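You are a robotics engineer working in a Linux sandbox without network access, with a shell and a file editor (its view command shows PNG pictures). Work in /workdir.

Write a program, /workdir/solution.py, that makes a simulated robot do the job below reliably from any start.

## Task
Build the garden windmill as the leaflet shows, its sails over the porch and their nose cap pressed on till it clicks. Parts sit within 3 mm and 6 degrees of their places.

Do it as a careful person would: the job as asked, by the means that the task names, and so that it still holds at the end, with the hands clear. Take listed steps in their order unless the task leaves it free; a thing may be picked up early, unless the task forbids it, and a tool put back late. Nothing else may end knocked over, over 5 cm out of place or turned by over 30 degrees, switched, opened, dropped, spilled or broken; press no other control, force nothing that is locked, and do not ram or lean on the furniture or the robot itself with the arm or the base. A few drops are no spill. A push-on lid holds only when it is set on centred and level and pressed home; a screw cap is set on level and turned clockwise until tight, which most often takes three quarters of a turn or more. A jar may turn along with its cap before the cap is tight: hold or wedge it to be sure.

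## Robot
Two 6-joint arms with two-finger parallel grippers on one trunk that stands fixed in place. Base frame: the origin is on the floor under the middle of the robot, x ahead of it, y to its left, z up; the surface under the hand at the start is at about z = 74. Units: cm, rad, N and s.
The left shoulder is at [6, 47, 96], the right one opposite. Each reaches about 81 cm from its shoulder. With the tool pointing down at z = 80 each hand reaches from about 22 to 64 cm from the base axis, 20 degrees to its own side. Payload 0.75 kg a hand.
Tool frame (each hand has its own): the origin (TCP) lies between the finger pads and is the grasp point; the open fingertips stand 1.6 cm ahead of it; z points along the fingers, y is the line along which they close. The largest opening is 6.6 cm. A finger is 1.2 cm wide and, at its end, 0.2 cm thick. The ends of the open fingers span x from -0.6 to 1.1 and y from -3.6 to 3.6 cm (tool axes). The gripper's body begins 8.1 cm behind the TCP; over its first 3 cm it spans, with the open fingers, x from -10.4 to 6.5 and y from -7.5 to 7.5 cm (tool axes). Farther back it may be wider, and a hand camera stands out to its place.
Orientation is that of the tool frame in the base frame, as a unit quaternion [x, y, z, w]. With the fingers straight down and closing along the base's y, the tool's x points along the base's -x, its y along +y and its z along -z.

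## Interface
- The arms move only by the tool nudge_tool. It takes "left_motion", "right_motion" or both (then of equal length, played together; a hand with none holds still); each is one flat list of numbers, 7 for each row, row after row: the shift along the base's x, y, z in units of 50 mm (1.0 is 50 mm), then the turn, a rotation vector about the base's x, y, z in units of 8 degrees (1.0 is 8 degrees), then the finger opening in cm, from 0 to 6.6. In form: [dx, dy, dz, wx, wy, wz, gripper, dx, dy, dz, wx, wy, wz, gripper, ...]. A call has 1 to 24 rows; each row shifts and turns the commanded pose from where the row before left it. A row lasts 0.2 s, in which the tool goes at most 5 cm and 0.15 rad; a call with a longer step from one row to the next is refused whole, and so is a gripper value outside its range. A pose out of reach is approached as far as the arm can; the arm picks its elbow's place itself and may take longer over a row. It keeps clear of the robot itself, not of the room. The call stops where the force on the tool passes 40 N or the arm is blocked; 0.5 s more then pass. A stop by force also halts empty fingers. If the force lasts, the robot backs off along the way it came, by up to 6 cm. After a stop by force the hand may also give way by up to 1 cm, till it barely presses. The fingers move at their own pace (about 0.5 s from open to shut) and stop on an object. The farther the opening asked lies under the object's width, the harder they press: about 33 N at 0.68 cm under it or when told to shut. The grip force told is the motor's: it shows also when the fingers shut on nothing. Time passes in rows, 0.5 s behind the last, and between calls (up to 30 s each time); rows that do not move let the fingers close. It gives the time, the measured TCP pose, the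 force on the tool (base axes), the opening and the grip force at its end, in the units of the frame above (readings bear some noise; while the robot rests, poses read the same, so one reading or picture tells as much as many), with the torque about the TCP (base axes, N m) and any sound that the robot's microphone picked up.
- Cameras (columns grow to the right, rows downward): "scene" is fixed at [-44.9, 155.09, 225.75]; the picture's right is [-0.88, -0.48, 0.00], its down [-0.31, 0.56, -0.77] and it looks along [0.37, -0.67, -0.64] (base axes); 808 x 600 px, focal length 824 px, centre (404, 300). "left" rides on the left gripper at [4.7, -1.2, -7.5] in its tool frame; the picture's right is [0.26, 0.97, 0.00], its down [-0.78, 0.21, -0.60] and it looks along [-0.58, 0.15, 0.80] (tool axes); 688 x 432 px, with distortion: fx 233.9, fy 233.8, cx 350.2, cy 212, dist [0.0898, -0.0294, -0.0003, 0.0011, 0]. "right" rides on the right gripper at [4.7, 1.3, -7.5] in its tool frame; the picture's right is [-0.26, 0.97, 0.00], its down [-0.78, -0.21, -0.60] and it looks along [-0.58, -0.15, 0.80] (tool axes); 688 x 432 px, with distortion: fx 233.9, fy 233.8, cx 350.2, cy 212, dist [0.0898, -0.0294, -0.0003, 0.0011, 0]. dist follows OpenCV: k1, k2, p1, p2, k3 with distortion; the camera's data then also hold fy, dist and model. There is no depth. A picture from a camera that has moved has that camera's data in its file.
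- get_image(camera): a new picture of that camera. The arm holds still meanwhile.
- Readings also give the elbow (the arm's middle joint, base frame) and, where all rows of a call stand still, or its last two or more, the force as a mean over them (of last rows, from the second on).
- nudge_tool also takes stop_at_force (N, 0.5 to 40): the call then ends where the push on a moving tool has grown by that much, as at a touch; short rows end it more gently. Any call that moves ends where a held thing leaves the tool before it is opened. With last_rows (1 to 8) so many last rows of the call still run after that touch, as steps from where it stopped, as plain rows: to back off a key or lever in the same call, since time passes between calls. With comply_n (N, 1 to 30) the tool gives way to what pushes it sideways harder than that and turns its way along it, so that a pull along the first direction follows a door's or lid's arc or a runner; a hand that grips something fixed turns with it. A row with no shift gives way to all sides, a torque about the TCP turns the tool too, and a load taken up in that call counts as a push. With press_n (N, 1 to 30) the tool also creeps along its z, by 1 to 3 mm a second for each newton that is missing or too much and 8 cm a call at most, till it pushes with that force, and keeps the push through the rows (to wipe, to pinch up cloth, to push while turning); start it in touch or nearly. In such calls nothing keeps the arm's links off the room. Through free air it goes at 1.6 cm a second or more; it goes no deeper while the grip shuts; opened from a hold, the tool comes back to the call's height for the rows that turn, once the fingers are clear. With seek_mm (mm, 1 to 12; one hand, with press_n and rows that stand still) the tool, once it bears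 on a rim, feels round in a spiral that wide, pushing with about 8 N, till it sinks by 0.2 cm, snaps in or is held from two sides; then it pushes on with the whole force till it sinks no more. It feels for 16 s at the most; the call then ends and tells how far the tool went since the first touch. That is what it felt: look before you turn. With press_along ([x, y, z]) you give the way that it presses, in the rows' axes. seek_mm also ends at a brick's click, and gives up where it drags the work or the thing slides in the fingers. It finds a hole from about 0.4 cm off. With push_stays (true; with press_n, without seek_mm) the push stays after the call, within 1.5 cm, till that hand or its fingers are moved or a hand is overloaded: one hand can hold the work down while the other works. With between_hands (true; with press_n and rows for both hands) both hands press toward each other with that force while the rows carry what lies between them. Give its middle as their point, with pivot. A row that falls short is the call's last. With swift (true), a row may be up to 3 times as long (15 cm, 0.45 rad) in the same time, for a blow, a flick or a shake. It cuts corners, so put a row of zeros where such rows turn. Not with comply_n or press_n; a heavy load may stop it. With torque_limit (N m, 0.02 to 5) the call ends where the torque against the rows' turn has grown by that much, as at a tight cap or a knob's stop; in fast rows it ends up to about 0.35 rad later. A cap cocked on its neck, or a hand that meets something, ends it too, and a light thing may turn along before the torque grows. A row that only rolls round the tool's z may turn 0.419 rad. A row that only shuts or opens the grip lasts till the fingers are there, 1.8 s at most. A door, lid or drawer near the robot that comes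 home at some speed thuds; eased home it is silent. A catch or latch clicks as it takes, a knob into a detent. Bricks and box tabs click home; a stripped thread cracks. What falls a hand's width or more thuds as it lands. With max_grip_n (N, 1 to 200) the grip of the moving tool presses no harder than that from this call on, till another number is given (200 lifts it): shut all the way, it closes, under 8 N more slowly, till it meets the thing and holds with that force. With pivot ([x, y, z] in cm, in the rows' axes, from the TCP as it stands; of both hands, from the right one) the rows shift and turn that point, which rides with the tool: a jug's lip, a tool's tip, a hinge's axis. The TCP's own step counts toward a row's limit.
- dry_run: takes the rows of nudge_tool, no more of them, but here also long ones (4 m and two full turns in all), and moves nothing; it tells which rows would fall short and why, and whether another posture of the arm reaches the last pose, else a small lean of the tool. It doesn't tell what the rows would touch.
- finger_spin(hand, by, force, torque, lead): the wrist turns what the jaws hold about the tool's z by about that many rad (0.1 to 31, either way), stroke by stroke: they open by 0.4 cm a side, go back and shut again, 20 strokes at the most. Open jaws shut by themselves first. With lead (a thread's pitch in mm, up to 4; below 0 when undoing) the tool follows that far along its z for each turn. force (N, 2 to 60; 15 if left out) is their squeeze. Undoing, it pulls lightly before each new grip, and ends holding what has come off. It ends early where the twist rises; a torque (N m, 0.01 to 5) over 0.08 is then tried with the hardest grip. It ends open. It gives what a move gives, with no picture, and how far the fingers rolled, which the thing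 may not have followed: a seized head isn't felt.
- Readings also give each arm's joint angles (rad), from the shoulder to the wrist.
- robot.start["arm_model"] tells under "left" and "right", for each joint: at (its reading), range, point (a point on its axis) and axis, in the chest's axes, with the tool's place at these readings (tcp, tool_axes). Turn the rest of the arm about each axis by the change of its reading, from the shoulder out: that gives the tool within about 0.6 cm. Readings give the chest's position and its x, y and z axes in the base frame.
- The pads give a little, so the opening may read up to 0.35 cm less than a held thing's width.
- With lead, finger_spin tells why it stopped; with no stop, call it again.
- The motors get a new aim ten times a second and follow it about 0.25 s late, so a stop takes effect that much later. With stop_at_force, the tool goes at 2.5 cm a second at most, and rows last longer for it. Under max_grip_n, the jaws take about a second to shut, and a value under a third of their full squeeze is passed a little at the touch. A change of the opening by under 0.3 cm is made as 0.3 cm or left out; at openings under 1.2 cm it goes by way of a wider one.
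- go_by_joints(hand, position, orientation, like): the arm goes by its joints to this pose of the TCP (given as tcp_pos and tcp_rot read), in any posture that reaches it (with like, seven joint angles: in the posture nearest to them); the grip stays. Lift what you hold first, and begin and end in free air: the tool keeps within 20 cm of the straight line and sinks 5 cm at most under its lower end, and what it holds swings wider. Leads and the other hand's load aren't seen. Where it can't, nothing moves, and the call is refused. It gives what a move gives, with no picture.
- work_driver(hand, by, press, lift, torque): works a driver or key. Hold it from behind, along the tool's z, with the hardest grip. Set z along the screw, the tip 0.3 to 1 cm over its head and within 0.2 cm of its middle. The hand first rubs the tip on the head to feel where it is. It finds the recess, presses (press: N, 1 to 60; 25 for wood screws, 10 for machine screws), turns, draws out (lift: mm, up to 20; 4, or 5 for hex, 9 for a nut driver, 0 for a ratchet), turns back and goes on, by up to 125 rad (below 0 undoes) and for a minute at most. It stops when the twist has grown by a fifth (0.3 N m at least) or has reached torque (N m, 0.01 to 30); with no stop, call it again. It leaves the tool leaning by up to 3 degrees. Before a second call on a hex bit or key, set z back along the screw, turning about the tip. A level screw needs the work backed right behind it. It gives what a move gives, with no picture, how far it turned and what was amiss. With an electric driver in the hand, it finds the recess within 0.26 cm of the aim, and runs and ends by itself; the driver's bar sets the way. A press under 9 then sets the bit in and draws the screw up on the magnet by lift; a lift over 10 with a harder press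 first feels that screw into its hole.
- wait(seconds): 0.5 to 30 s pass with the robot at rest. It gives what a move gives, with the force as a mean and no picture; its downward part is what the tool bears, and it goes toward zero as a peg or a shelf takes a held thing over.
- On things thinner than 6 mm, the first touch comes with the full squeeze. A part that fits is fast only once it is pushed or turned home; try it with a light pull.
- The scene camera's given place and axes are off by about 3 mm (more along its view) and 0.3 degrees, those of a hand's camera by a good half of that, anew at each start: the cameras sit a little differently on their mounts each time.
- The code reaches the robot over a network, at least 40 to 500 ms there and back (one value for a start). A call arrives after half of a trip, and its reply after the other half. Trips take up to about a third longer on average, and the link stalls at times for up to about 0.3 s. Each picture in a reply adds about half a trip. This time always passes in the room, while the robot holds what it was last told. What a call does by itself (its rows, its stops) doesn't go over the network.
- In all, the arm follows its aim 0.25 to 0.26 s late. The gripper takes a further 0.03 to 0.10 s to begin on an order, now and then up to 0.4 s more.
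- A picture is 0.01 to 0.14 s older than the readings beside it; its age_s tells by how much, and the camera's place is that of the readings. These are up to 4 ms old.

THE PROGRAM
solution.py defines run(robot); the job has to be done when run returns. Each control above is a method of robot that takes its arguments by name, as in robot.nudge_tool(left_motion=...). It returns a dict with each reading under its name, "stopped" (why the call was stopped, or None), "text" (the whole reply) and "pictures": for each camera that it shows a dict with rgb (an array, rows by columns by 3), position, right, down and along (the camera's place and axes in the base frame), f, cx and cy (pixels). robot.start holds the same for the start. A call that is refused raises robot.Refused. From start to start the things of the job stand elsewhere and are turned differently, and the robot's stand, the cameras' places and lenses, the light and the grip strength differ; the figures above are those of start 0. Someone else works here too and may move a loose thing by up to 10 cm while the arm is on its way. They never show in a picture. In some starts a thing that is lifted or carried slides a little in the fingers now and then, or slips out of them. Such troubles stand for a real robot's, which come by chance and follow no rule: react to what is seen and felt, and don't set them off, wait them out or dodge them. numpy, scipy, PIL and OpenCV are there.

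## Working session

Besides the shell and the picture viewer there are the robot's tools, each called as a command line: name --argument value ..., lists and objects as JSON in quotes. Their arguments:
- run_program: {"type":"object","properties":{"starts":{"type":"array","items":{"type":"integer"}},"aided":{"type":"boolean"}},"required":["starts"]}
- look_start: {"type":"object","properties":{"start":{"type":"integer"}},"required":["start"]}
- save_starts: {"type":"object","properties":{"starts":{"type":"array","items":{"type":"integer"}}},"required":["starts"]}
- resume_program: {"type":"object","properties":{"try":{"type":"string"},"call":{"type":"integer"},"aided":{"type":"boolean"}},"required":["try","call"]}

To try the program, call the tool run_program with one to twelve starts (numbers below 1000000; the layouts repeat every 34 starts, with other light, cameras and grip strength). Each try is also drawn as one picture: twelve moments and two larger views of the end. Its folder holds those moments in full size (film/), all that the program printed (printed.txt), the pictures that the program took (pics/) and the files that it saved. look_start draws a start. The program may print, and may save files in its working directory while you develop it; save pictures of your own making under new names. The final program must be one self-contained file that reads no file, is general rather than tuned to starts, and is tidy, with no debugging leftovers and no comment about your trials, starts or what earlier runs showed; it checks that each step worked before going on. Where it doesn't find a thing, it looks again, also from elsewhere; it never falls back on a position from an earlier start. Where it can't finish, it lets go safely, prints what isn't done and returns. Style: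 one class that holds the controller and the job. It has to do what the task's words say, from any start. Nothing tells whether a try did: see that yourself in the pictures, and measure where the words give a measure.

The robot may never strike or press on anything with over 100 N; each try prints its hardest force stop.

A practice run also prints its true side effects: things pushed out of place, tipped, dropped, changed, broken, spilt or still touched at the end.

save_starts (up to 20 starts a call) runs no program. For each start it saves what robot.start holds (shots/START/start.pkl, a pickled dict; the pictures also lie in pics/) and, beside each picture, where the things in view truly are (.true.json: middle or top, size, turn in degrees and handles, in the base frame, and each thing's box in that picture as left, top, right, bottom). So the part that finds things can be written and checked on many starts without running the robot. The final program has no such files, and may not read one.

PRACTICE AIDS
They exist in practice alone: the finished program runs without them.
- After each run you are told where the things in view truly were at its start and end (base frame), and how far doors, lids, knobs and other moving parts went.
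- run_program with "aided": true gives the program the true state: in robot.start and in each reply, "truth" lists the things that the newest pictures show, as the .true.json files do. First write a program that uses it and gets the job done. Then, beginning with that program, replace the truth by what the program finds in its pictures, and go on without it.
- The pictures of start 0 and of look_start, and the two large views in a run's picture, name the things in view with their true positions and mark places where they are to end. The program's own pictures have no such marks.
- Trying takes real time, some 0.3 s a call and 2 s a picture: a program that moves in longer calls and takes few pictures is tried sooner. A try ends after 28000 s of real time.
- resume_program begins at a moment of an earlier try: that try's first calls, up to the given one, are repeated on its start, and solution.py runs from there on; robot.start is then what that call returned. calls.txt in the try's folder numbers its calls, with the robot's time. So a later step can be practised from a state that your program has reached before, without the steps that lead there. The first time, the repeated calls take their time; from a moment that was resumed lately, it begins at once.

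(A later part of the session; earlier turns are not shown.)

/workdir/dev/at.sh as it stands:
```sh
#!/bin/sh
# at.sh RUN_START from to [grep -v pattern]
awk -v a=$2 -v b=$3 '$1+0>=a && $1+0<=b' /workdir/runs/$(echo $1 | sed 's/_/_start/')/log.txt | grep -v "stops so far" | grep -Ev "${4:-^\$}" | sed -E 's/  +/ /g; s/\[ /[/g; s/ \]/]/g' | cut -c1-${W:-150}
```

```bash
cd /workdir && cat src/g_plan.py src/f_motion.py
```

```text
    # ------------------------------------------------------------ planning

    def obstacles(self, but=()):
        return [(part.model.bulk, self.pose_of(name)) for name, part in self.parts.items() if name not in but]

    def arm_balls(self, hand, postures, balls, told=False):
        """Centres, for each posture, and radii of the forearm's balls and of these, which ride with the tool.

        They are where they are believed to be, or where the robot's own readings tell.
        """
        arm = self.arms[hand]
        base, frames = (SHOULDERS[hand], joint_frames(postures)) if told else (arm.base, joint_frames(postures + arm.offsets))
        centres = [apply(base @ frames[j], some[:, :3]) for j, some in ((3, FOREARM_BALLS), (5, balls))]
        return np.concatenate(centres, -2), np.r_[FOREARM_BALLS[:, 3], balls[:, 3]]

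    def clearance(self, hand, postures, balls, obstacles, alone=False):
        """For each posture, how near the arm comes to the obstacles, the table, the robot's base or the other arm."""
        centres, radii = self.arm_balls(hand, postures, balls)
        gap = np.min([gaps(centres, radii, obstacles), (centres[..., Z] - radii).min(1) - TABLE,
                      gaps(*self.arm_balls(hand, postures, balls, True), [(PLATFORM, np.eye(4))])], axis=0)
        other = self.arms[OTHER[hand]]
        theirs = self.arm_balls(OTHER[hand], other.joints, np.vstack([HAND_BALLS, finger_balls(other.width)]))
        for centre, size in () if alone else zip(*theirs):
            near = length(centres[:, -1] - centre) < 35
            gap[near] = np.minimum(gap[near], (length(centres[near] - centre) - radii).min(1) - size - 0.5)
        return gap

    def body(self, hand):
        """The balls that stand for a hand and what it holds."""
        arm = self.arms[hand]
        if not arm.load:
            return hand_balls(max(arm.width, arm.opening))
        return np.vstack([hand_balls(arm.width), load_balls(self.parts[arm.load].model, self.hold(hand))])

    def hold(self, hand):
        """The pose of the held part in the tool's axes."""
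        return self.arms[hand].mount @ self.parts[self.arms[hand].load].pose

    def route(self, hand, goal):
        """Postures that lead to the goal well clear of everything; ways grow from both ends till two of them meet."""
        arm = self.arms[hand]
        balls, obstacles, ends = self.body(hand), self.obstacles([arm.load]), np.array([arm.joints, goal])
        places, least = place_of(self.tool(hand, ends)), self.clearance(hand, ends, balls, obstacles)

        def clear(start, end):
            track = np.linspace(start, end, int(strides(np.linspace(start, end, 9), 1, 0.07).sum()) + 2)
            away = np.maximum(length(place_of(self.tool(hand, track))[:, None] - places), length(track[:, None] - ends) / 0.1)
            needed = np.minimum(np.interp(attempt, (60, 400), (1.8, 0.8)), (least - 0.3 + away / (4 + attempt / 8)).min(1))
            return all((self.clearance(hand, track[some], balls, obstacles) > needed[some]).all()
                       for some in (np.s_[::-6], np.s_[:]))

        ways = [[end[None]] for end in ends]
        for attempt in range(1000):
            ours, theirs = ways[attempt % 2], ways[1 - attempt % 2]
            way, daring = ours[self.random.integers(len(ours)) * (attempt > 8)], min(attempt // 9, 3)
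            if attempt:
                tool, (rise, back, fold) = self.tool(hand, way[-1]), self.random.random(3)
                shift = UP * (16 * rise ** 2 if daring else 2.5 * attempt + 1)
                shift += daring * (self.random.normal(size=3) * (2, 2, 1) - 4 * back * tool[:3, Z])
                stop = self.joints_for(hand, shifted(tool, shift))
                if attempt > 60 and attempt % 4 > 1:
                    stop = way[-1] + self.random.normal(size=6) * self.random.random(6) * 0.4
                stop = np.clip(stop, JOINT_LOW, JOINT_HIGH)
                way = np.vstack([way, stop + (PARKED - stop) * fold ** 4 * (daring > 0)])
                if not clear(*way[-2:]):
                    continue
                ours.append(way)
            for other in sorted(theirs, key=lambda other: length(other[-1] - way[-1]))[:5]:
                if clear(way[-1], other[-1]):
                    stops = np.vstack([way, other[::-1]])[::-1 if attempt % 2 else 1]
                    return resample(stops, np.arange(len(stops)), np.arange(8 * len(stops) - 7) / 8)
        raise RuntimeError("there is no clear way")

    def open_wide(self, hand, *postures):
        """Opens empty jaws, for the camera's sake, as far as they stay clear here and in these postures."""
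        if not self.arms[hand].grip:
            postures, obstacles = np.array([self.arms[hand].joints, *postures]), self.obstacles()
            self.set_jaws(hand, max(np.linspace(WIDEST, 1.6, 6), key=lambda opening: min(
                0.8, *self.clearance(hand, postures, hand_balls(opening), obstacles))))

    def travel(self, hand, goal, pace=3.5):
        self.open_wide(hand, goal)
        self.follow(hand, self.route(hand, goal), pace)
        self.open_wide(hand)

    def park(self, hand):
        if not self.arms[hand].parked:
            self.travel(hand, PARKED)
            self.arms[hand].parked = True

    def viewpoints(self, hand, point, distance):
        """Clear postures in which the hand's camera has this point just beyond the fingertips."""
        heading, pitch, roll = np.mgrid[0:360:20, -20:90:20, -150:151:75].reshape(3, -1) * DEG
        tools = spin(Z, heading) @ spin(Y, np.pi - pitch) @ spin(Z, roll)
        target = self.arms[hand].mount @ spin(X, 20 * DEG) @ move(z=distance)
        postures = self.joints_for(hand, shifted(tools, point - place_of(tools @ target)))
        postures = postures[joint_room(postures) > 0.1]
        return postures[self.clearance(hand, postures, hand_balls(WIDEST), self.obstacles()) > 2.5]

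    def vantage(self, hand, point, names, but=(), sweep=np.zeros(3)):
        """The clear posture from which the hand's camera tells best where these parts are around a point, if any.

        It leaves the other hand and its load room to move by `sweep`.
        """
        postures = np.vstack([self.viewpoints(hand, point, distance) for distance in (14, 19, 26)])
        cameras, other = self.camera(hand, postures), self.arms[OTHER[hand]]
        sights = place_of(cameras) - point
        centres, radii = self.arm_balls(OTHER[hand], other.joints, HAND_BALLS)
        lines = point + np.linspace(0, 1, 12)[:, None, None, None] * sights[:, None]
        usable = (length(lines - centres) > radii + 1).all((0, 2)) & (unit(sights)[:, Z] > 0.25)
        for eye in but:
            usable &= unit(sights) @ unit(eye - point) < 0.85
        for share in (0.5, 1) if other.load and len(postures) else ():
            nearer = self.joints_for(hand, shifted(self.tool(hand, postures), -share * sweep))
            usable &= self.clearance(hand, nearer, hand_balls(WIDEST), [(MODELS[other.load].bulk, self.pose_of(other.load))]) > 2
        best = Bag(doubt=np.inf, posture=None)
        for k in self.random.permutation(np.flatnonzero(usable))[:40]:
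            view, doubt = changed(self.arms[hand].view, pose=cameras[k], jaws=self.jaws(cameras[k])), 0
            for name in names:
                pose = self.pose_of(name)
                motion = visible_edges(view, self.scene_of(view, name)).motion @ adjoint(inv(pose) @ move(*point))
                doubt += np.trace(inv(0.1 * motion.T @ motion + np.diag(np.repeat([0.3, 0.05], 3) ** -2))[:3, :3])
            doubt *= 1 + 0.2 * np.abs(postures[k] - self.arms[hand].joints).max()
            if doubt < best.doubt:
                best = Bag(doubt=doubt, posture=postures[k])
        return best.posture

    def strain(self, hand, tools, out, spare):
        """The cost of holding these tool poses and of leaving them by `out`.

        It is infinite beyond the joints' range, and where the arm hasn't so much reach to spare.
        """
        stations = np.array([tools, shifted(tools, out), drawn_back(tools, out, STAND_OFF)])
        room = joint_room(self.joints_for(hand, stations)).min(0)
        left = REACH - length(place_of(stations @ inv(LINKS[5]) - self.arms[hand].base)).max(0)
        return np.where((room > 0.02) & (left > spare), 1.5 * (np.exp(-np.abs(room) / 0.15) + np.exp(-np.abs(left))), np.inf)

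    def station(self, name, poses, out=LIFT * UP, costs=0, obstacles=None, spare=0):
        """Poses at which a part may be taken or left, with the cost of each hand's grips at each."""
        thing = MODELS[name]
        tools = poses[:, None] @ np.array([grip.pose for grip in thing.grips])
        table = np.array([self.strain(hand, tools, out, spare) for hand in HANDS]) + np.reshape(costs, (-1, 1))
        table += [grip.cost / 2 for grip in thing.grips]
        return Bag(thing=thing, poses=poses, out=out, spare=spare, tools=tools, table=table, tested=np.zeros(table.shape, bool),
                   obstacles=self.obstacles(self.pile(name)) if obstacles is None else obstacles)

    def source(self, name, skew=0):
        """The station where a part lies, to be gripped askew by this angle; after failures, chance has a say in the grip."""
        station = self.station(name, self.pose_of(name) @ MODELS[name].likes @ spin(Z, skew))
        station.table += self.random.random((2, 1, len(station.thing.grips))) * 0.5 * self.failures.count(name)
        return station

    def goal(self, name, seats, costs=0):
        station = self.station(name, np.array([self.seat_pose(seat) for seat in seats]),
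                               self.entry(seats[0])[:3, :3] @ seats[0].start, costs)
        station.seats = seats
        return station

    def has_room(self, station, side, number, grip):
        """Whether the hand can come to a grip at a station, shut and leave it; if not, that grip is struck."""
        tool, hand, thing = station.tools[number, grip], HANDS[side], station.thing
        if not station.tested[side, number, grip]:
            same = np.abs(station.tools - tool).max((2, 3)) < 0.01
            station.tested[side, same] = True
            postures = self.joints_for(hand, drawn_back(tool, station.out, np.array([0, 0.4, 1])[:, None] * STAND_OFF))
            tests = ((postures, thing.grips[grip].opening, [(thing.bulk, station.poses[number])]),
                     (postures[:1], thing.grips[grip].width + 0.4, []))
            if any(self.clearance(hand, some, hand_balls(opening, station.spare), station.obstacles + own, True).min() < 0.1
                   for some, opening, own in tests):
                station.table[side, same] = np.inf
        return np.isfinite(station.table[side, number, grip])

    def choose(self, *stations):
        """The first leg of the cheapest way to carry a part from station to station, or None."""
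        while True:
            legs, rest = [], 0
            for here, there in list(zip(stations, stations[1:]))[::-1]:
                arriving = there.table + np.reshape(rest, (-1, 1))
                leaving = here.table + arriving.min(1, keepdims=True)
                legs, rest = [(here, there, leaving, arriving)] + legs, leaving.min((0, 2))
            if np.isinf(rest.min()):
                return None
            number, stops = rest.argmin(), []
            for here, there, leaving, arriving in legs:
                side, grip = divmod(leaving[:, number].argmin(), leaving.shape[2])
                stops.append((here, side, number, grip))
                number = arriving[side, :, grip].argmin()
                stops.append((there, side, number, grip))
            if all(self.has_room(*stop) for stop in stops):
                (here, side, start, grip), (_, _, end, _) = stops[:2]
                return Bag(cost=rest.min(), hand=HANDS[side], grip=here.thing.grips[grip], start=start, end=end)

    def free_spots(self, name, keep_off=()):
        """The station of the places where a part may wait: its holder, or clear spots of the table."""
        holders = [HOLDERS[name]] if name in HOLDERS else []
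        holders += [SEATS[other] for other in RAILINGS if name in RAILINGS and not self.mounted(other)]
        holders = [changed(seat, pose=seat.pose @ like) for seat in holders for like in MODELS[name].likes]
        if name in RAILINGS or name == "shaft":
            return self.goal(name, holders)
        rest = TOPPLED[name][0] if holders else np.eye(4)
        stances = self.random.uniform((22, -60, -np.pi), (68, 60, np.pi), (12000, 3))
        poses, balls = standing(stances), load_balls(MODELS[name], rest)
        balls = balls[np.unique((balls[:, :2] / 1.5).round(), axis=0, return_index=True)[1]]
        centres = apply(poses, balls[:, :3] * (1, 1, 0))
        gap = gaps(centres, balls[:, 3], self.obstacles([name]) + [(YARD, pose) for pose in (self.pose_of("foot"), *keep_off)], 5)
        clear = np.flatnonzero((gap > 1.8) & self.on_table(centres, 8 if holders else 3).all(1))
        clear = np.sort(clear[np.unique(stances[clear] // (4, 4, 1.6), axis=0, return_index=True)[1]])[:300]
        if not holders and not len(clear):
            raise RuntimeError(f"there is no room for the {name}")
        costs = 2 * np.exp(-gap[clear] / 2) + 0.01 * length(place_of(poses[clear] - self.pose_of(name)))
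        return self.goal(name, holders + [spot_at(pose @ rest) for pose in poses[clear]], np.r_[[-3.0] * len(holders), costs])

    def backing(self, roof, obstacles, spare=0):
        """For each hand, the grip with which the other one can hold the cap against it, or None."""
        plans = []
        for side in range(2):
            station = self.station("cap", roof[None], obstacles=obstacles, spare=spare)
            station.table[side] = np.inf
            plans.append(self.choose(station, station))
        return plans

    def toil(self, foot, sources, spare, limit=np.inf, moved=()):
        """How awkward the building is with the foot within `spare` of this pose; the count ends past the limit."""
        poses, total = dict(foot=foot), 0
        for name in STEPS:
            poses[name] = poses[SEATS[name].on] @ SEATS[name].pose
        fixtures = self.obstacles(poses)
        for name, source in sources.items():
            seat, mill = SEATS[name], [(MODELS[other].bulk, poses[other]) for other in list(poses)[:STEPS.index(name) + 1]]
            goal = self.station(name, poses[name][None], (poses[name] @ seat.lead)[:3, :3] @ seat.start, 0, fixtures + mill, spare)
            for side, plan in enumerate(self.backing(poses["roof"], fixtures + mill, spare) if name == "nose" else ()):
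                goal.table[side] += plan.cost if plan else np.inf
            nearer = spare * unit(place_of(source.poses[0] - foot))
            source = changed(source, table=source.table.copy(), tested=source.tested & False,
                             obstacles=fixtures + [(bulk, shifted(pose, nearer)) for bulk, pose in mill])
            direct = name not in moved and self.choose(source, goal)
            if name == "deck":  # too wide to be passed from hand to hand on the crowded table
                goal.table[int(place_of(source.poses[0])[Y] > 0)] = np.inf
            plan = direct or (name in moved or name not in ("shaft", "finial")) and self.choose(goal, goal)
            total += plan.cost if plan else np.inf
            if plan and not direct and name not in moved:
                walled_in = np.isfinite(sources[name].table).any() and not self.choose(source, source)
                total += DETOUR * (8 if walled_in else 1)
            if total >= limit:
                break
        return total

    def site(self):
        """The best place to build: the stances that lead the foot there, and the parts that lie in its way."""
        here = stance_of(self.pose_of("foot"))
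        sources = {name: self.source(name) for name in sorted(STEPS, key=lambda name: len(MODELS[name].grips))}
        names = FIXTURES + [name for name in STEPS if not self.parts[name].seat]
        outlines = [apply(self.pose_of(name), MODELS[name].bulk.points) * (1, 1, 0) for name in names]
        outlines = [some[np.unique(some.round(), axis=0, return_index=True)[1]] for some in outlines]
        first, points = np.cumsum([0] + [len(some) for some in outlines[:-1]]), np.vstack(outlines)

        def room(stances):
            x, y, _ = np.abs(apply(inv(standing(stances)), points)).T
            return np.minimum.reduceat(np.maximum(x, y).min(1), first) - 7.5

        needed = np.minimum(room(here[None]) - 0.2, [4 if name == "finial" else 1.5 for name in names])
        best = Bag(cost=self.toil(standing(here), sources, 1.2), legs=[], way=[], blockers=[])
        moves = stance_change(here, np.mgrid[30:50:3, -28:18:3, -np.pi:np.pi:20 * DEG].reshape(3, -1).T)
        efforts = 4 + 0.1 * length(moves * (1, 1, 5))
        for effort, change in sorted(zip(efforts, moves.tolist())):
            there, options = here + change, []
            if effort + 4 > best.cost or not self.on_table(there[None], 9):
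                continue
            crowding = np.minimum.reduceat(length(points[:, :2] - there[:2]), first) < 12
            for legs in ([there], [np.r_[there[:2], here[2]], there], [np.r_[here[:2], there[2]], there]):
                way = resample([here, *legs], np.linspace(0, 1, len(legs) + 1), np.linspace(0, 1, 25))
                blockers = [name for name, hit, near in zip(names, room(way) < needed, crowding)
                            if hit or near and name in STEPS[2:]]
                if not set(blockers) & set(FIXTURES):
                    options.append(Bag(cost=effort + 0.3 * len(legs) + DETOUR * len(blockers), legs=legs,
                                       way=standing(way), blockers=blockers))
            option = min(options, key=lambda option: option.cost, default=best)
            if option.cost + 4 < best.cost:
                option.cost += self.toil(standing(there), sources, 2.5, best.cost - option.cost, option.blockers)
                best = min(best, option, key=lambda option: option.cost)
        return best

    # ------------------------------------------------------------ moving

    def note(self, reply):
        """Takes in the readings of a reply; the TCP's place refines the rounded joint angles."""
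        for hand, arm in self.arms.items():
            joints = np.delete(reply[f"{hand}_joint angles"], 2) * JOINT_SIGNS[hand]
            tcp = place_of(joint_frames(joints)[-1])
            rest = reply[f"{hand}_tcp_pos"] - place_of(SHOULDERS[hand]) - tcp
            self.set_joints(hand, joints + np.linalg.pinv(joint_motion(joints, move(*tcp))[:3]) @ rest)
            arm.width = reply[f"{hand}_grip_width"]
        self.snapped |= self.mounted("red") and any(sound in reply["text"] for sound in ("snap", "click"))
        return reply

    def aims(self, hand, joints, ways):
        arm = self.arms[hand]
        return aims_for(joints, ways, arm.push + (0, 0, self.parts[arm.load].model.weight if arm.load else 0, 0, 0, 0))

    def check_move(self, hands, reply):
        """Raises if a move was cut short, or if something holds a hand back that isn't meant to push."""
        if reply["stopped"] or any("out of reach" in key for key in reply):
            for arm in self.arms.values():
                arm.aim, arm.in_step = arm.joints, False
            raise RuntimeError(f"the move was cut short ({reply['stopped'] or 'out of reach'})")
        for hand in hands:
            arm = self.arms[hand]
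            due = np.clip(arm.joints, *(arm.joints + arm.aim - self.aims(hand, arm.joints, way) for way in (1, -1)))
            if length(place_of(self.tool(hand, due) - self.tool(hand))) > 1.5 and not arm.push.any():
                arm.in_step = False
                raise RuntimeError(f"the {hand} hand has met something")
        return reply

    def drive(self, **aims):
        """Sends the aims of one arm's joints, or of both arms', as rows."""
        tracks = {hand: np.vstack([self.arms[hand].aim, rows]) for hand, rows in aims.items()}
        cuts = np.ceil(np.max([strides(track, 4.5, 0.14) for track in tracks.values()], axis=0) + 1e-9)
        times = np.cumsum(np.r_[0, np.repeat(1 / cuts, cuts.astype(int))])
        for first in range(0, len(times) - 1, 24):
            orders = {}
            for hand, track in tracks.items():
                track = resample(track, np.arange(len(track)), times[first:first + 25])
                shifts, turns = tool_steps(track)
                self.arms[hand].aim = track[-1]
                rows = np.c_[shifts / 5, turns / (8 * DEG), np.full(len(shifts), self.arms[hand].opening)]
                orders[f"{hand}_motion"] = rows.ravel().tolist()
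            reply = self.check_move(aims, self.note(self.robot.nudge_tool(**orders)))
        return reply

    def set_aim(self, hand, aim):
        """Sets the aims of the joints exactly, or by rows where the robot declines that."""
        pose, arm = SHOULDERS[hand] @ joint_frames(aim)[-1], self.arms[hand]
        try:
            reply = self.note(self.robot.go_by_joints(
                hand=hand, position=place_of(pose).tolist(), orientation=Rotation.from_matrix(pose[:3, :3]).as_quat().tolist(),
                like=np.insert(aim * JOINT_SIGNS[hand], 2, 0).tolist()))
        except self.robot.Refused as why:
            self.trace("refused", why)
            return self.drive(**{hand: [aim]})
        arm.aim, arm.in_step = aim, True
        return self.check_move([hand], reply)

    def set_jaws(self, hand, opening):
        arm = self.arms[hand]
        if opening != arm.opening or opening > arm.width + 0.5:
            arm.opening = opening
            self.drive(**{hand: [arm.aim]})

    def posture(self, hand, tool):
        joints = self.joints_for(hand, tool)
        if np.min(joint_room(joints)) < -0.1:
            raise RuntimeError("a pose is out of reach")
        return joints

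    def follow(self, hand, postures, pace):
        """Goes through these postures at so many cm a row, starting and ending gently."""
        arm = self.arms[hand]
        if not arm.in_step:
            self.set_aim(hand, self.aims(hand, arm.joints, 0))
        track = np.vstack([arm.joints, postures])
        marks = np.cumsum(np.r_[0, strides(track, pace, 0.13) + 1e-9])
        speeds = np.ones(int(marks[-1]) + 2)
        speeds[[0, -1]] = 0.5
        track = resample(track, marks, np.cumsum(np.r_[0, speeds]) * marks[-1] / speeds.sum())
        ways = np.clip(np.diff(track, axis=0) / 0.0005, -1, 1)
        arm.parked = False
        return self.drive(**{hand: self.aims(hand, track, np.vstack([0.8 * ways[0], ways]))})

    def glide(self, hand, tool, pace=1.0):
        """Takes the tool straight to this pose."""
        start = self.tool(hand) @ PAD
        way = start @ twist(np.linspace(0, untwist(inv(start) @ tool @ PAD), 13)[1:]) @ inv(PAD)
        return self.follow(hand, self.posture(hand, way), pace)

    def edge_to(self, hand, joints, straight=False):
        """A short, exact move. To go straight after a turn of direction, it first takes up the friction."""
        start = self.arms[hand].joints
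        ways = np.clip((joints - start) / 0.001, -1, 1)
        if straight:
            self.set_aim(hand, self.aims(hand, start, 0.7 * ways))
        return self.set_aim(hand, self.aims(hand, joints, ways))

    def poise(self, hand, tool, back):
        """Brings the tool exactly to a pose in free air, every joint coming from the side that `back` lies on."""
        goal = self.posture(hand, tool)
        away = self.posture(hand, shifted(tool, back)) - goal
        self.edge_to(hand, goal + np.copysign(np.maximum(np.abs(away), RUN_UP), away))
        self.edge_to(hand, goal)
```

```bash
cd /workdir && ls runs/041_82 | head -8; W=150 dev/at.sh 041_82 150 200; echo ...; W=150 dev/at.sh 041_82 405 545 | cut -c1-150
```

```text
150 look right cre:74 dec:55 red:67 foo:53
150 slid [-0.34 -1.08 0.06] [0.89 -0.68] [34.85 -4.85 -0.95] [0.04 -0.01 0.11 0. 0. -0.02] 3.01
153 look right dec:59 cre:58 rac:26 red:40 rai8:49 foo:56
153 slid [0.84 2.1 0.13] [-2.02 0.95] [35.72 -3.18 -0.86] [-0.38 -0.01 0.19 -0.01 0.01 -0.05] 3.04
156 look right dec:56 rac:38 rai8:41 cre:56 rai7:53 red:30 foo:54
156 slid [-0.67 -2.16 0.13] [2.06 -0.86] [34.87 -5.04 -0.74] [-0.21 -0.01 0.16 -0.01 -0. -0.05] 3.04
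159 look right rac:38 dec:57 rai6:38 rai8:48 rai7:43 rai5:52 por:52 foo:57
159 slid [0.84 2.1 0.13] [-2.19 0.41] [35.58 -3.49 -0.67] [-0.72 0. 0.26 -0.02 0.01 -0.11] 3.11
165 look right rac:30 dec:50 cre:61 rai4:36 rai6:44 rai8:46 rai3:40 rai5:41 rai7:46 red:31 por:50 foo:53
169 look right foo:54 rac:36 dec:57 rai6:38 rai8:41 rai7:41 rai5:41 por:53
169 at grip [0.04 0.03 0.09 -0. 0. -0.]
170 slide [35.58 -3.49 -0.67] [36. -4. 0.] 8 right -0.17
173 look right rac:37 dec:55 rai6:40 rai8:49 rai7:48 por:47 foo:53
173 slid [-0.72 -0.7 0.06] [0.98 0.19] [34.76 -4.16 -0.62] [0.2 0. 0.09 -0. 0.01 -0.02] 3.01
176 look right rac:33 rai6:43 dec:55 rai8:46 rai5:46 rai7:45 por:50 nos:81 foo:58
176 slid [1.59 1.23 0.11] [-1.82 -0.8] [36.03 -3.18 -0.56] [-0.23 -0. 0.16 -0.01 0.01 -0.06] 3.04
179 look right rac:34 rai4:39 rai6:49 rai8:46 nos:76 rai3:41 rai5:42 rai7:38 por:51 dec:50 foo:53
179 slid [-1.45 -1.4 0.11] [1.82 0.8] [34.86 -4.39 -0.45] [0.07 -0. 0.1 -0.02 0. -0.07] 3.08
180 NOTE stopped in row 4 (right hand): the force on the tool passed its limit at 40 N (the readings are from after the stop); the commanded pose is n
180 TROUBLE Trouble with the foot: the move was cut short (stopped in row 4 (right hand): the force on the tool passed its limit at 40 N (the readings
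186 upset foot 1 [0.51 1.09 0. 0. -0. 0.05] 166.20 11.71
186 look right dec:57 rac:25 rai2:21 rai8:28 rai4:38 rai6:30 rai7:47 rai1:27 rai5:46 rai3:41 foo:50
189 look right rac:41 rai2:55 cre:61 foo:49
189 review foot 2
189 ===== site cpu 49
189 site [35.81 -3.64 -0.4] [] [] 15.14
189 ===== porch cpu 63
189 plan porch to None skew 0.00 left 3.98 1.85 -0.34
194 look left rac:47 rai5:55 med:84 dec:62 rai8:63 rai7:57 rai6:45 lar:69 por:53
198 look left rac:44 rai5:52 med:84 rai7:60 por:42 dec:53 rai8:54
198 at grip [-0.12 0.13 -0.09 -0. -0.01 0.]
...
405 look right dec:23 foo:19 rai2:30 rai1:44 rai8:15
406 look left dec:8 foo:29 rai8:16
406 lower [0.12 0.28 1.04 -0.07 0.01 -0.02] [0.03 -0.26 -0.47]
411 jump railing 8 [0.69 -0.17 -0.02 0.07 0.14 0.02]
411 look right dec:37 foo:17 rai2:44 rai1:58 rai8:50
412 look left dec:37 foo:28 rai8:38
412 hover [0. 0. 1.02] [-0.99 -0.65 1. -0.09 0.15 -0.03] [-0.01 0. -0.09]
415 upset railing 8 0.30 [-0.11 0.05 -0.07 0.01 0.01 -0.] 29.94 16.56
415 look right dec:5 foo:19 rai2:3 rai1:9 rai8:57
416 look left dec:3 foo:26 rai8:27
416 hover [0. 0. 1.02] [-0.16 0.12 0.8 0. 0.01 0.] [0. -0.02 -0.06]
419 look right dec:5 foo:17 rai2:3 rai1:10 rai8:27
420 look left dec:3 foo:28 rai8:26
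420 hover [0. 0. 1.02] [-0.06 0. 0.92 0. -0. 0.] [0.02 -0.02 -0.03]
423 look right dec:5 foo:17 rai2:3 rai1:9 rai8:26
424 look left dec:3 foo:28 rai8:31
424 hover [0. 0. 1.02] [-0.08 0.02 0.86 0. 0. 0.] [0.04 -0.02 -0.01]
426 upset railing 8 1 [0.06 0.03 0.13 0.01 0. 0.] 27.49 12.70
426 look right dec:9 foo:21 rai2:4 rai1:13 rai8:54
427 look left dec:11 foo:28 rai8:33
427 lower [0.22 0.19 0.81 -0.01 0.01 0.01] [-0.15 -0.14 -0.12]
429 look right dec:13 foo:22 rai2:7 rai1:9 rai8:30
430 look left dec:13 foo:32 rai8:32
430 lower [0. 0.07 0.36 -0. 0. 0.] [-0.18 -0.19 -0.14]
432 upset railing 8 0.30 [-0.05 -0.01 0.05 -0. 0.02 0.] 23.08 12.71
432 look right dec:11 foo:19 rai2:11 rai1:6 rai8:58
433 look left dec:13 foo:35 rai8:25
433 lower [0.02 0.04 0.32 0. 0.01 -0.] [-0.16 -0.19 -0.12]
435 look right dec:9 foo:18 rai2:5 rai1:4 rai8:28
436 look left dec:11 foo:31 rai8:20
436 lower [0.07 -0.03 0.16 -0. -0.01 0.01] [-0.17 -0.22 -0.14]
438 upset railing 8 1 [0.02 -0.01 -0.01 -0. 0.01 0.] 22.70 12.17
438 look right dec:7 foo:21 rai2:7 rai1:14 rai8:54
439 look left dec:12 foo:33 rai8:18
439 lower [0.22 -0.09 0.29 -0. 0. -0.01] [-0.14 -0.22 -0.13]
441 look right dec:7 foo:20 rai2:6 rai1:13 rai8:26
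442 look left dec:12 foo:32 rai8:18
442 lower [0.31 -0.22 0.06 -0. -0.01 -0.] [-0.12 -0.21 -0.13]
447 jump railing 8 [-0.14 -0.05 0.49 0.2 -0.04 0.16]
447 look left dec:6 foo:29 cre:50 blo:80 rai1:35 sha:44 red:43 rai2:8 fin:62 nos:42 rai8:17
448 look right dec:7 foo:23 rai2:5 rai1:9 rai8:47
448 left railing 8 True [-0.26 -0.07 0.54 0.22 -0.02 0.15]
452 look right dec:11 rac:34 rai1:13 rai8:45
454 look right dec:5 foo:15 rac:22 rai1:10 rai6:43 rai7:57 rai8:40
454 review railing 8 2
454 TROUBLE Trouble with the railing 8: the railing 8 does not sit right. ['advance', '<genexpr>', 'carry', 'deliver', 'confirm']
456 look right dec:8 rac:34 rai6:38 rai4:51 rai3:33 rai1:11 rai8:44
459 look right dec:7 cre:54 blo:73 rai1:14 sha:40 red:43 roo:71 rai2:4 fin:56 rai8:40
459 review railing 8 2
459 ===== railing 8 cpu 100
459 plan railing 8 to deck skew 0.00 right 0.19 0.50 0.17
462 look right dec:5 foo:15 rac:40 rai1:9 rai8:62
466 look right dec:4 foo:21 rai8:35 rai1:8
466 at grip [0.05 0.04 0.07 -0. 0. -0.]
469 look right dec:2 foo:16 rai8:45 rai1:7 rai2:13 rac:2
469 held 0.41 [-0.04 -0.06 -0.14 0.12 -0. 0.02]
472 look right dec:7 foo:5 rai8:3 sha:44 blo:72 cre:53 rai1:1
474 look left dec:1 rac:47 rai1:4 rai2:2 rai4:63 rai6:60 cre:61 rai8:10
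475 look right dec:7 foo:4 rai8:5 sha:42 blo:71 cre:53 rai1:9
475 TROUBLE Trouble with the railing 8: the deck is not where it was. ['advance', '<genexpr>', 'carry', 'deliver', 'watch']
478 look right dec:5 foo:8 rai8:26 sha:35
478 held 0.40 [-0.05 -0.04 -0.13 0.12 -0.01 0.02]
481 look right dec:2 foo:1 rai8:27 rai1:11
483 upset railing 8 0.30 [0.45 0.2 0.04 0.06 -0.12 -0.02] 54.47 15.38
483 look left dec:2 foo:36 rac:56 cre:66 rai2:1 blo:80 rai1:8 red:56 sha:53 fin:63 rai6:42 rai4:32 rai8:48
484 look right dec:1 foo:0 rai8:23 rai1:11
488 look left dec:1 foo:36 rac:56 cre:68 rai2:1 blo:79 rai1:8 red:58 sha:55 fin:64 rai6:46 rai4:33 rai8:49
489 look right dec:1 foo:0 rai8:20 rai1:4 rai2:0
489 hover [0. 0. 0.35] [-0.13 -0.1 0.11 -0. 0.02 -0.] [-0.02 -0.03 0.04]
492 look left dec:1 foo:35 rac:57 cre:67 rai2:1 blo:79 rai1:9 red:59 sha:61 fin:66 rai6:47 rai4:34 rai8:50
493 look right dec:1 foo:0 rai8:25 rai1:3 rai2:0
493 hover [0. 0. 0.35] [-0.02 -0.04 0.17 -0.01 0. 0.01] [-0.02 -0.02 0.03]
496 look left dec:2 foo:36 rac:57 cre:68 rai2:1 blo:78 rai1:10 red:58 sha:58 fin:66 rai6:38 rai4:35 rai8:52
497 look right dec:1 foo:1 rai8:28 rai1:13 rai2:0
497 hover [0. 0. 0.35] [-0.01 -0.09 0.09 -0. 0. 0.] [-0.01 -0.03 0.02]
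500 look left dec:1 foo:37 rac:57 cre:66 rai2:1 blo:80 rai1:8 red:56 sha:59 fin:66 rai6:41 rai4:35 rai8:50
501 look right dec:0 foo:1 rai8:28 rai1:15 rai2:0
501 hover [0. 0. 0.35] [-0.06 -0.05 0.29 -0.01 0. -0.] [-0.01 -0.02 0.02]
502 lower [-0.05 0. -0.18 -0. 0. -0.] [0. 0. 0.]
503 look left dec:1 foo:38 rac:57 cre:67 rai2:1 blo:76 rai1:10 red:58 sha:60 fin:67 rai6:42 rai4:33 rai8:50
504 look right dec:1 foo:1 rai8:29 rai1:12 rai2:0
509 look right dec:1 foo:2 rai2:0 rai1:11 rac:32 rai8:11
510 look left dec:1 foo:37 rac:56 cre:66 rai2:1 blo:71 rai8:10 rai1:9 red:59 sha:56 rai6:40 rai4:35
510 left railing 8 False [-0. 0. 0. -0. -0. 0.]
513 look right dec:5 rac:44 rai6:43 rai4:53 rai3:38 rai5:25 rai1:15 rai8:14
516 look right dec:4 cre:56 blo:73 red:44 rai1:4 sha:37 roo:71 rai2:0 fin:47 rai8:7
516 review railing 8 -2
516 TROUBLE Trouble with the railing 8: the railing 8 does not sit right. ['deliver', 'confirm']
518 look right dec:5 cre:66 blo:71 sha:44 rai1:4 red:63 rai2:0 roo:73 fin:49 rai8:4
520 look right dec:1 foo:7 cre:51 blo:65 rai1:1 sha:37 red:34 rai2:5 fin:50 rai8:13
520 review railing 8 -2
527 cand white [26.19 -16.57] 41.33 0.20 0.14 1.00
527 cand white [27.63 -14.8] 58.59 0.18 0.21 1.00
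527 cand white [29.37 -12.31] -125.43 0.17 0.07 1.00
527 cand white [21.79 -11.19] -163.52 0.15 0.11 1.00
527 cand white [26.81 -15.68] -131.93 0.19 0.11 1.00
527 cand white [22.57 -17.71] 168.32 0.19 0.10 1.00
527 cand white [23.41 -9.52] 150.31 0.11 0.04 1.00
529 look right rac:39 rai4:44 rai6:37 rai3:30 nos:61 rai5:24 rai7:38 dec:2 rai2:0
531 look right blo:43 red:43 rai8:0 cre:47 fin:58 dec:1 rai1:5 rai2:4
531 review deck -2
533 look right rac:55 cre:51 blo:41 sha:46 rai8:3 rai4:49 rai3:52 rai5:52 rai6:38 fin:50 foo:13 dec:1 rai2:2 rai1:0
535 look right rac:15 cre:68 rai8:0 rai6:65 rai7:25 nos:54 rai5:29 foo:23 dec:2 rai1:5 rai2:1 por:47
535 review foot -2
543 FAIL index 0 is out of bounds for axis 0 with size 0 ook_around(last)), name, lambda points: self.on_table(points) & (length(points - last) < 25))
543 ===== end cpu 114ls: cannot access 'runs/041_82': No such file or directory
```

View /workdir/runs/041_82/film.png

```text
The path /workdir/runs/041_82/film.png does not exist. Please provide a valid path.
```

```bash
cd /workdir && cat dev/at.sh; ls runs | tail -5; ls runs/041* | head -20
```

```text
#!/bin/sh
# at.sh RUN_START from to [grep -v pattern]
awk -v a=$2 -v b=$3 '$1+0>=a && $1+0<=b' /workdir/runs/$(echo $1 | sed 's/_/_start/')/log.txt | grep -v "stops so far" | grep -Ev "${4:-^\$}" | sed -E 's/  +/ /g; s/\[ /[/g; s/ \]/]/g' | cut -c1-${W:-150}
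mock_start5
mock_start6
mock_start7
mock_start8
mock_start9
runs/041_start82:
calls.txt
edge.txt
film
film.png
log.txt
pics
printed.txt
push.txt
solution.py
state0029.pkl
state0189.pkl
state0220.pkl
state0244.pkl
state0280.pkl
state0323.pkl
state0367.pkl
state0459.pkl
state0543.pkl
v0003.jpg
```

```bash
cd /workdir && W=150 dev/at.sh 041_82 372 406 | cut -c1-150; cat dev/show.py
```

```text
374 look left rac:48 rai4:49 rai8:38 rai6:33 foo:50 dec:57 rai7:37 rai2:23 cre:59 rai5:28
374 at grip [-0.03 0.07 -0.02 -0. 0. -0.]
377 look left rac:46 rai8:34 rai6:43 rai4:63 foo:41 dec:77 cre:69
377 held 0.40 [0.17 0.01 -0.02 0.03 0. -0.]
379 look left dec:55 foo:31 rai8:34 nos:72
381 upset railing 8 1 [-0.3 0.1 0.06 0.03 -0.08 0.05] 23.40 14.90
381 look right dec:43 foo:18 rai2:47 rai1:54 rai8:43
382 look left dec:56 foo:31 rai8:14 nos:76
386 upset railing 8 1 [0.19 0.06 -0.14 0.01 -0.03 -0.04] 20.32 12.52
386 look right dec:43 foo:18 rai2:45 rai1:56 rai8:42
387 look left dec:58 foo:30 rai8:21 nos:70
387 hover [0. 0. 1.02] [0.09 0.12 0.8 0.01 -0.02 -0.03] [0.04 -0.02 0.04]
390 jump railing 8 [-0.67 0.08 0.14 -0.06 -0.02 0.02]
390 look right dec:44 foo:19 rai2:47 rai1:54 rai8:47
391 look left dec:59 foo:31 rai8:21
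391 hover [0. 0. 1.02] [0.67 0.27 1.05 0.07 0. 0.01] [0.04 -0.02 0.05]
394 upset railing 8 1 [0.54 -0.09 -0.08 -0.02 -0.11 0.02] 19.73 11.94
394 look right dec:40 foo:17 rai2:28 rai1:44 rai8:36
395 look left dec:52 foo:26 rai8:10
395 hover [0. 0. 1.02] [0.52 -0.06 0.94 -0.02 -0.11 0.02] [0.06 -0.03 0.04]
398 look right dec:41 foo:17 rai2:31 rai1:41 rai8:10
399 look left dec:52 foo:21 rai8:14
399 hover [0. 0. 1.02] [0.1 -0.01 1.15 0. -0. -0.] [0.02 -0.03 -0.03]
400 lower [0.09 -0.04 0.9 -0. -0. 0.] [-0. 0. 0.]
401 lower [0.1 -0.03 0.85 0. -0. -0.01] [-0. 0. 0.]
402 lower [0.16 -0.02 0.63 0. -0.01 -0.] [-0. 0. 0.]
403 lower [0.18 -0.02 0.63 -0. -0.01 0.] [-0. 0. 0.]
405 look right dec:23 foo:19 rai2:30 rai1:44 rai8:15
406 look left dec:8 foo:29 rai8:16
406 lower [0.12 0.28 1.04 -0.07 0.01 -0.02] [0.03 -0.26 -0.47]
import cv2,numpy as np,pickle,sys,glob,os
# show.py run cols scale crop|- calls...   (call with suffix r = raw)
run,cols,sc,crop=sys.argv[1],int(sys.argv[2]),float(sys.argv[3]),sys.argv[4]
box=np.array([0,0,688,432] if crop=='-' else [190,40,510,300] if crop=='c' else list(map(int,crop.split(','))))
ims=[]
for a in sys.argv[5:]:
    if '_' in a: run=a; continue
    f='/workdir/runs/%s/v%04d'%(run.replace('_','_start'),int(a.rstrip('r')))
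    im=cv2.resize(cv2.imread(f+'.jpg')[box[1]:box[3],box[0]:box[2]],None,fx=sc,fy=sc,interpolation=cv2.INTER_CUBIC if sc>1 else cv2.INTER_AREA)
    if os.path.exists(f+'.pkl') and a[-1]!='r':
        for n,uv,q in pickle.load(open(f+'.pkl','rb'))['pts']:
            for p in (uv-box[:2]+.5)*sc-.5: cv2.circle(im,tuple(int(round(v*16)) for v in p),10 if sc<1.5 else 14,(255,255,0) if q>.22 else (255,0,255),-1,cv2.LINE_AA,4)
    cv2.putText(im,run[4:]+':'+a,(3,16),0,.6,(0,255,0),2); ims.append(im)
while len(ims)%cols: ims.append(ims[0]*0)
cv2.imwrite('/workdir/tmp/a.png',np.vstack([np.hstack(ims[i:i+cols]) for i in range(0,len(ims),cols)]))
```

```bash
cd /workdir/dev && python show.py 041_82 4 1.4 c 381 382 386 387 390 391 394 395 398 399 405 406
```

```text
(no output)
```

View /workdir/tmp/a.png

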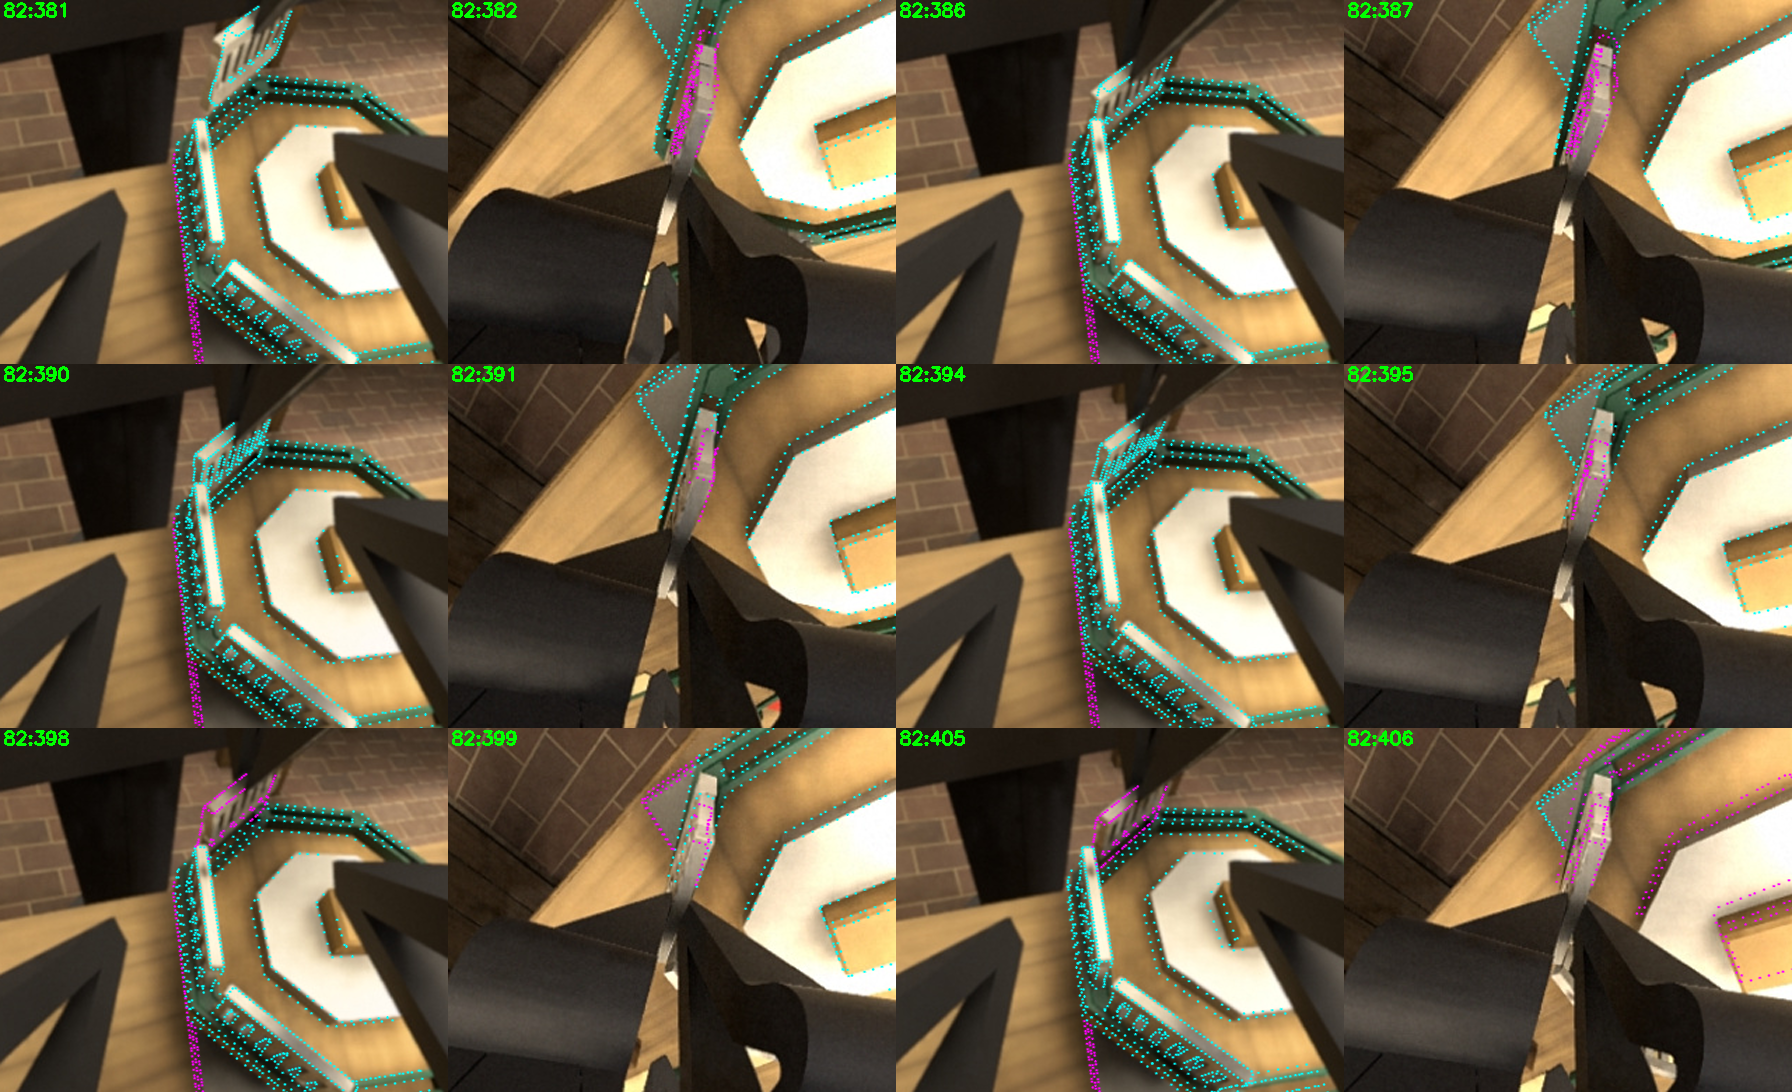

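```bash
cd /workdir/dev && python show.py 041_82 4 1.0 120,0,568,330 411 412 415 416 426 427 441 442 447 448 452 454 466 469 472 474
```

```text
(no output)
```

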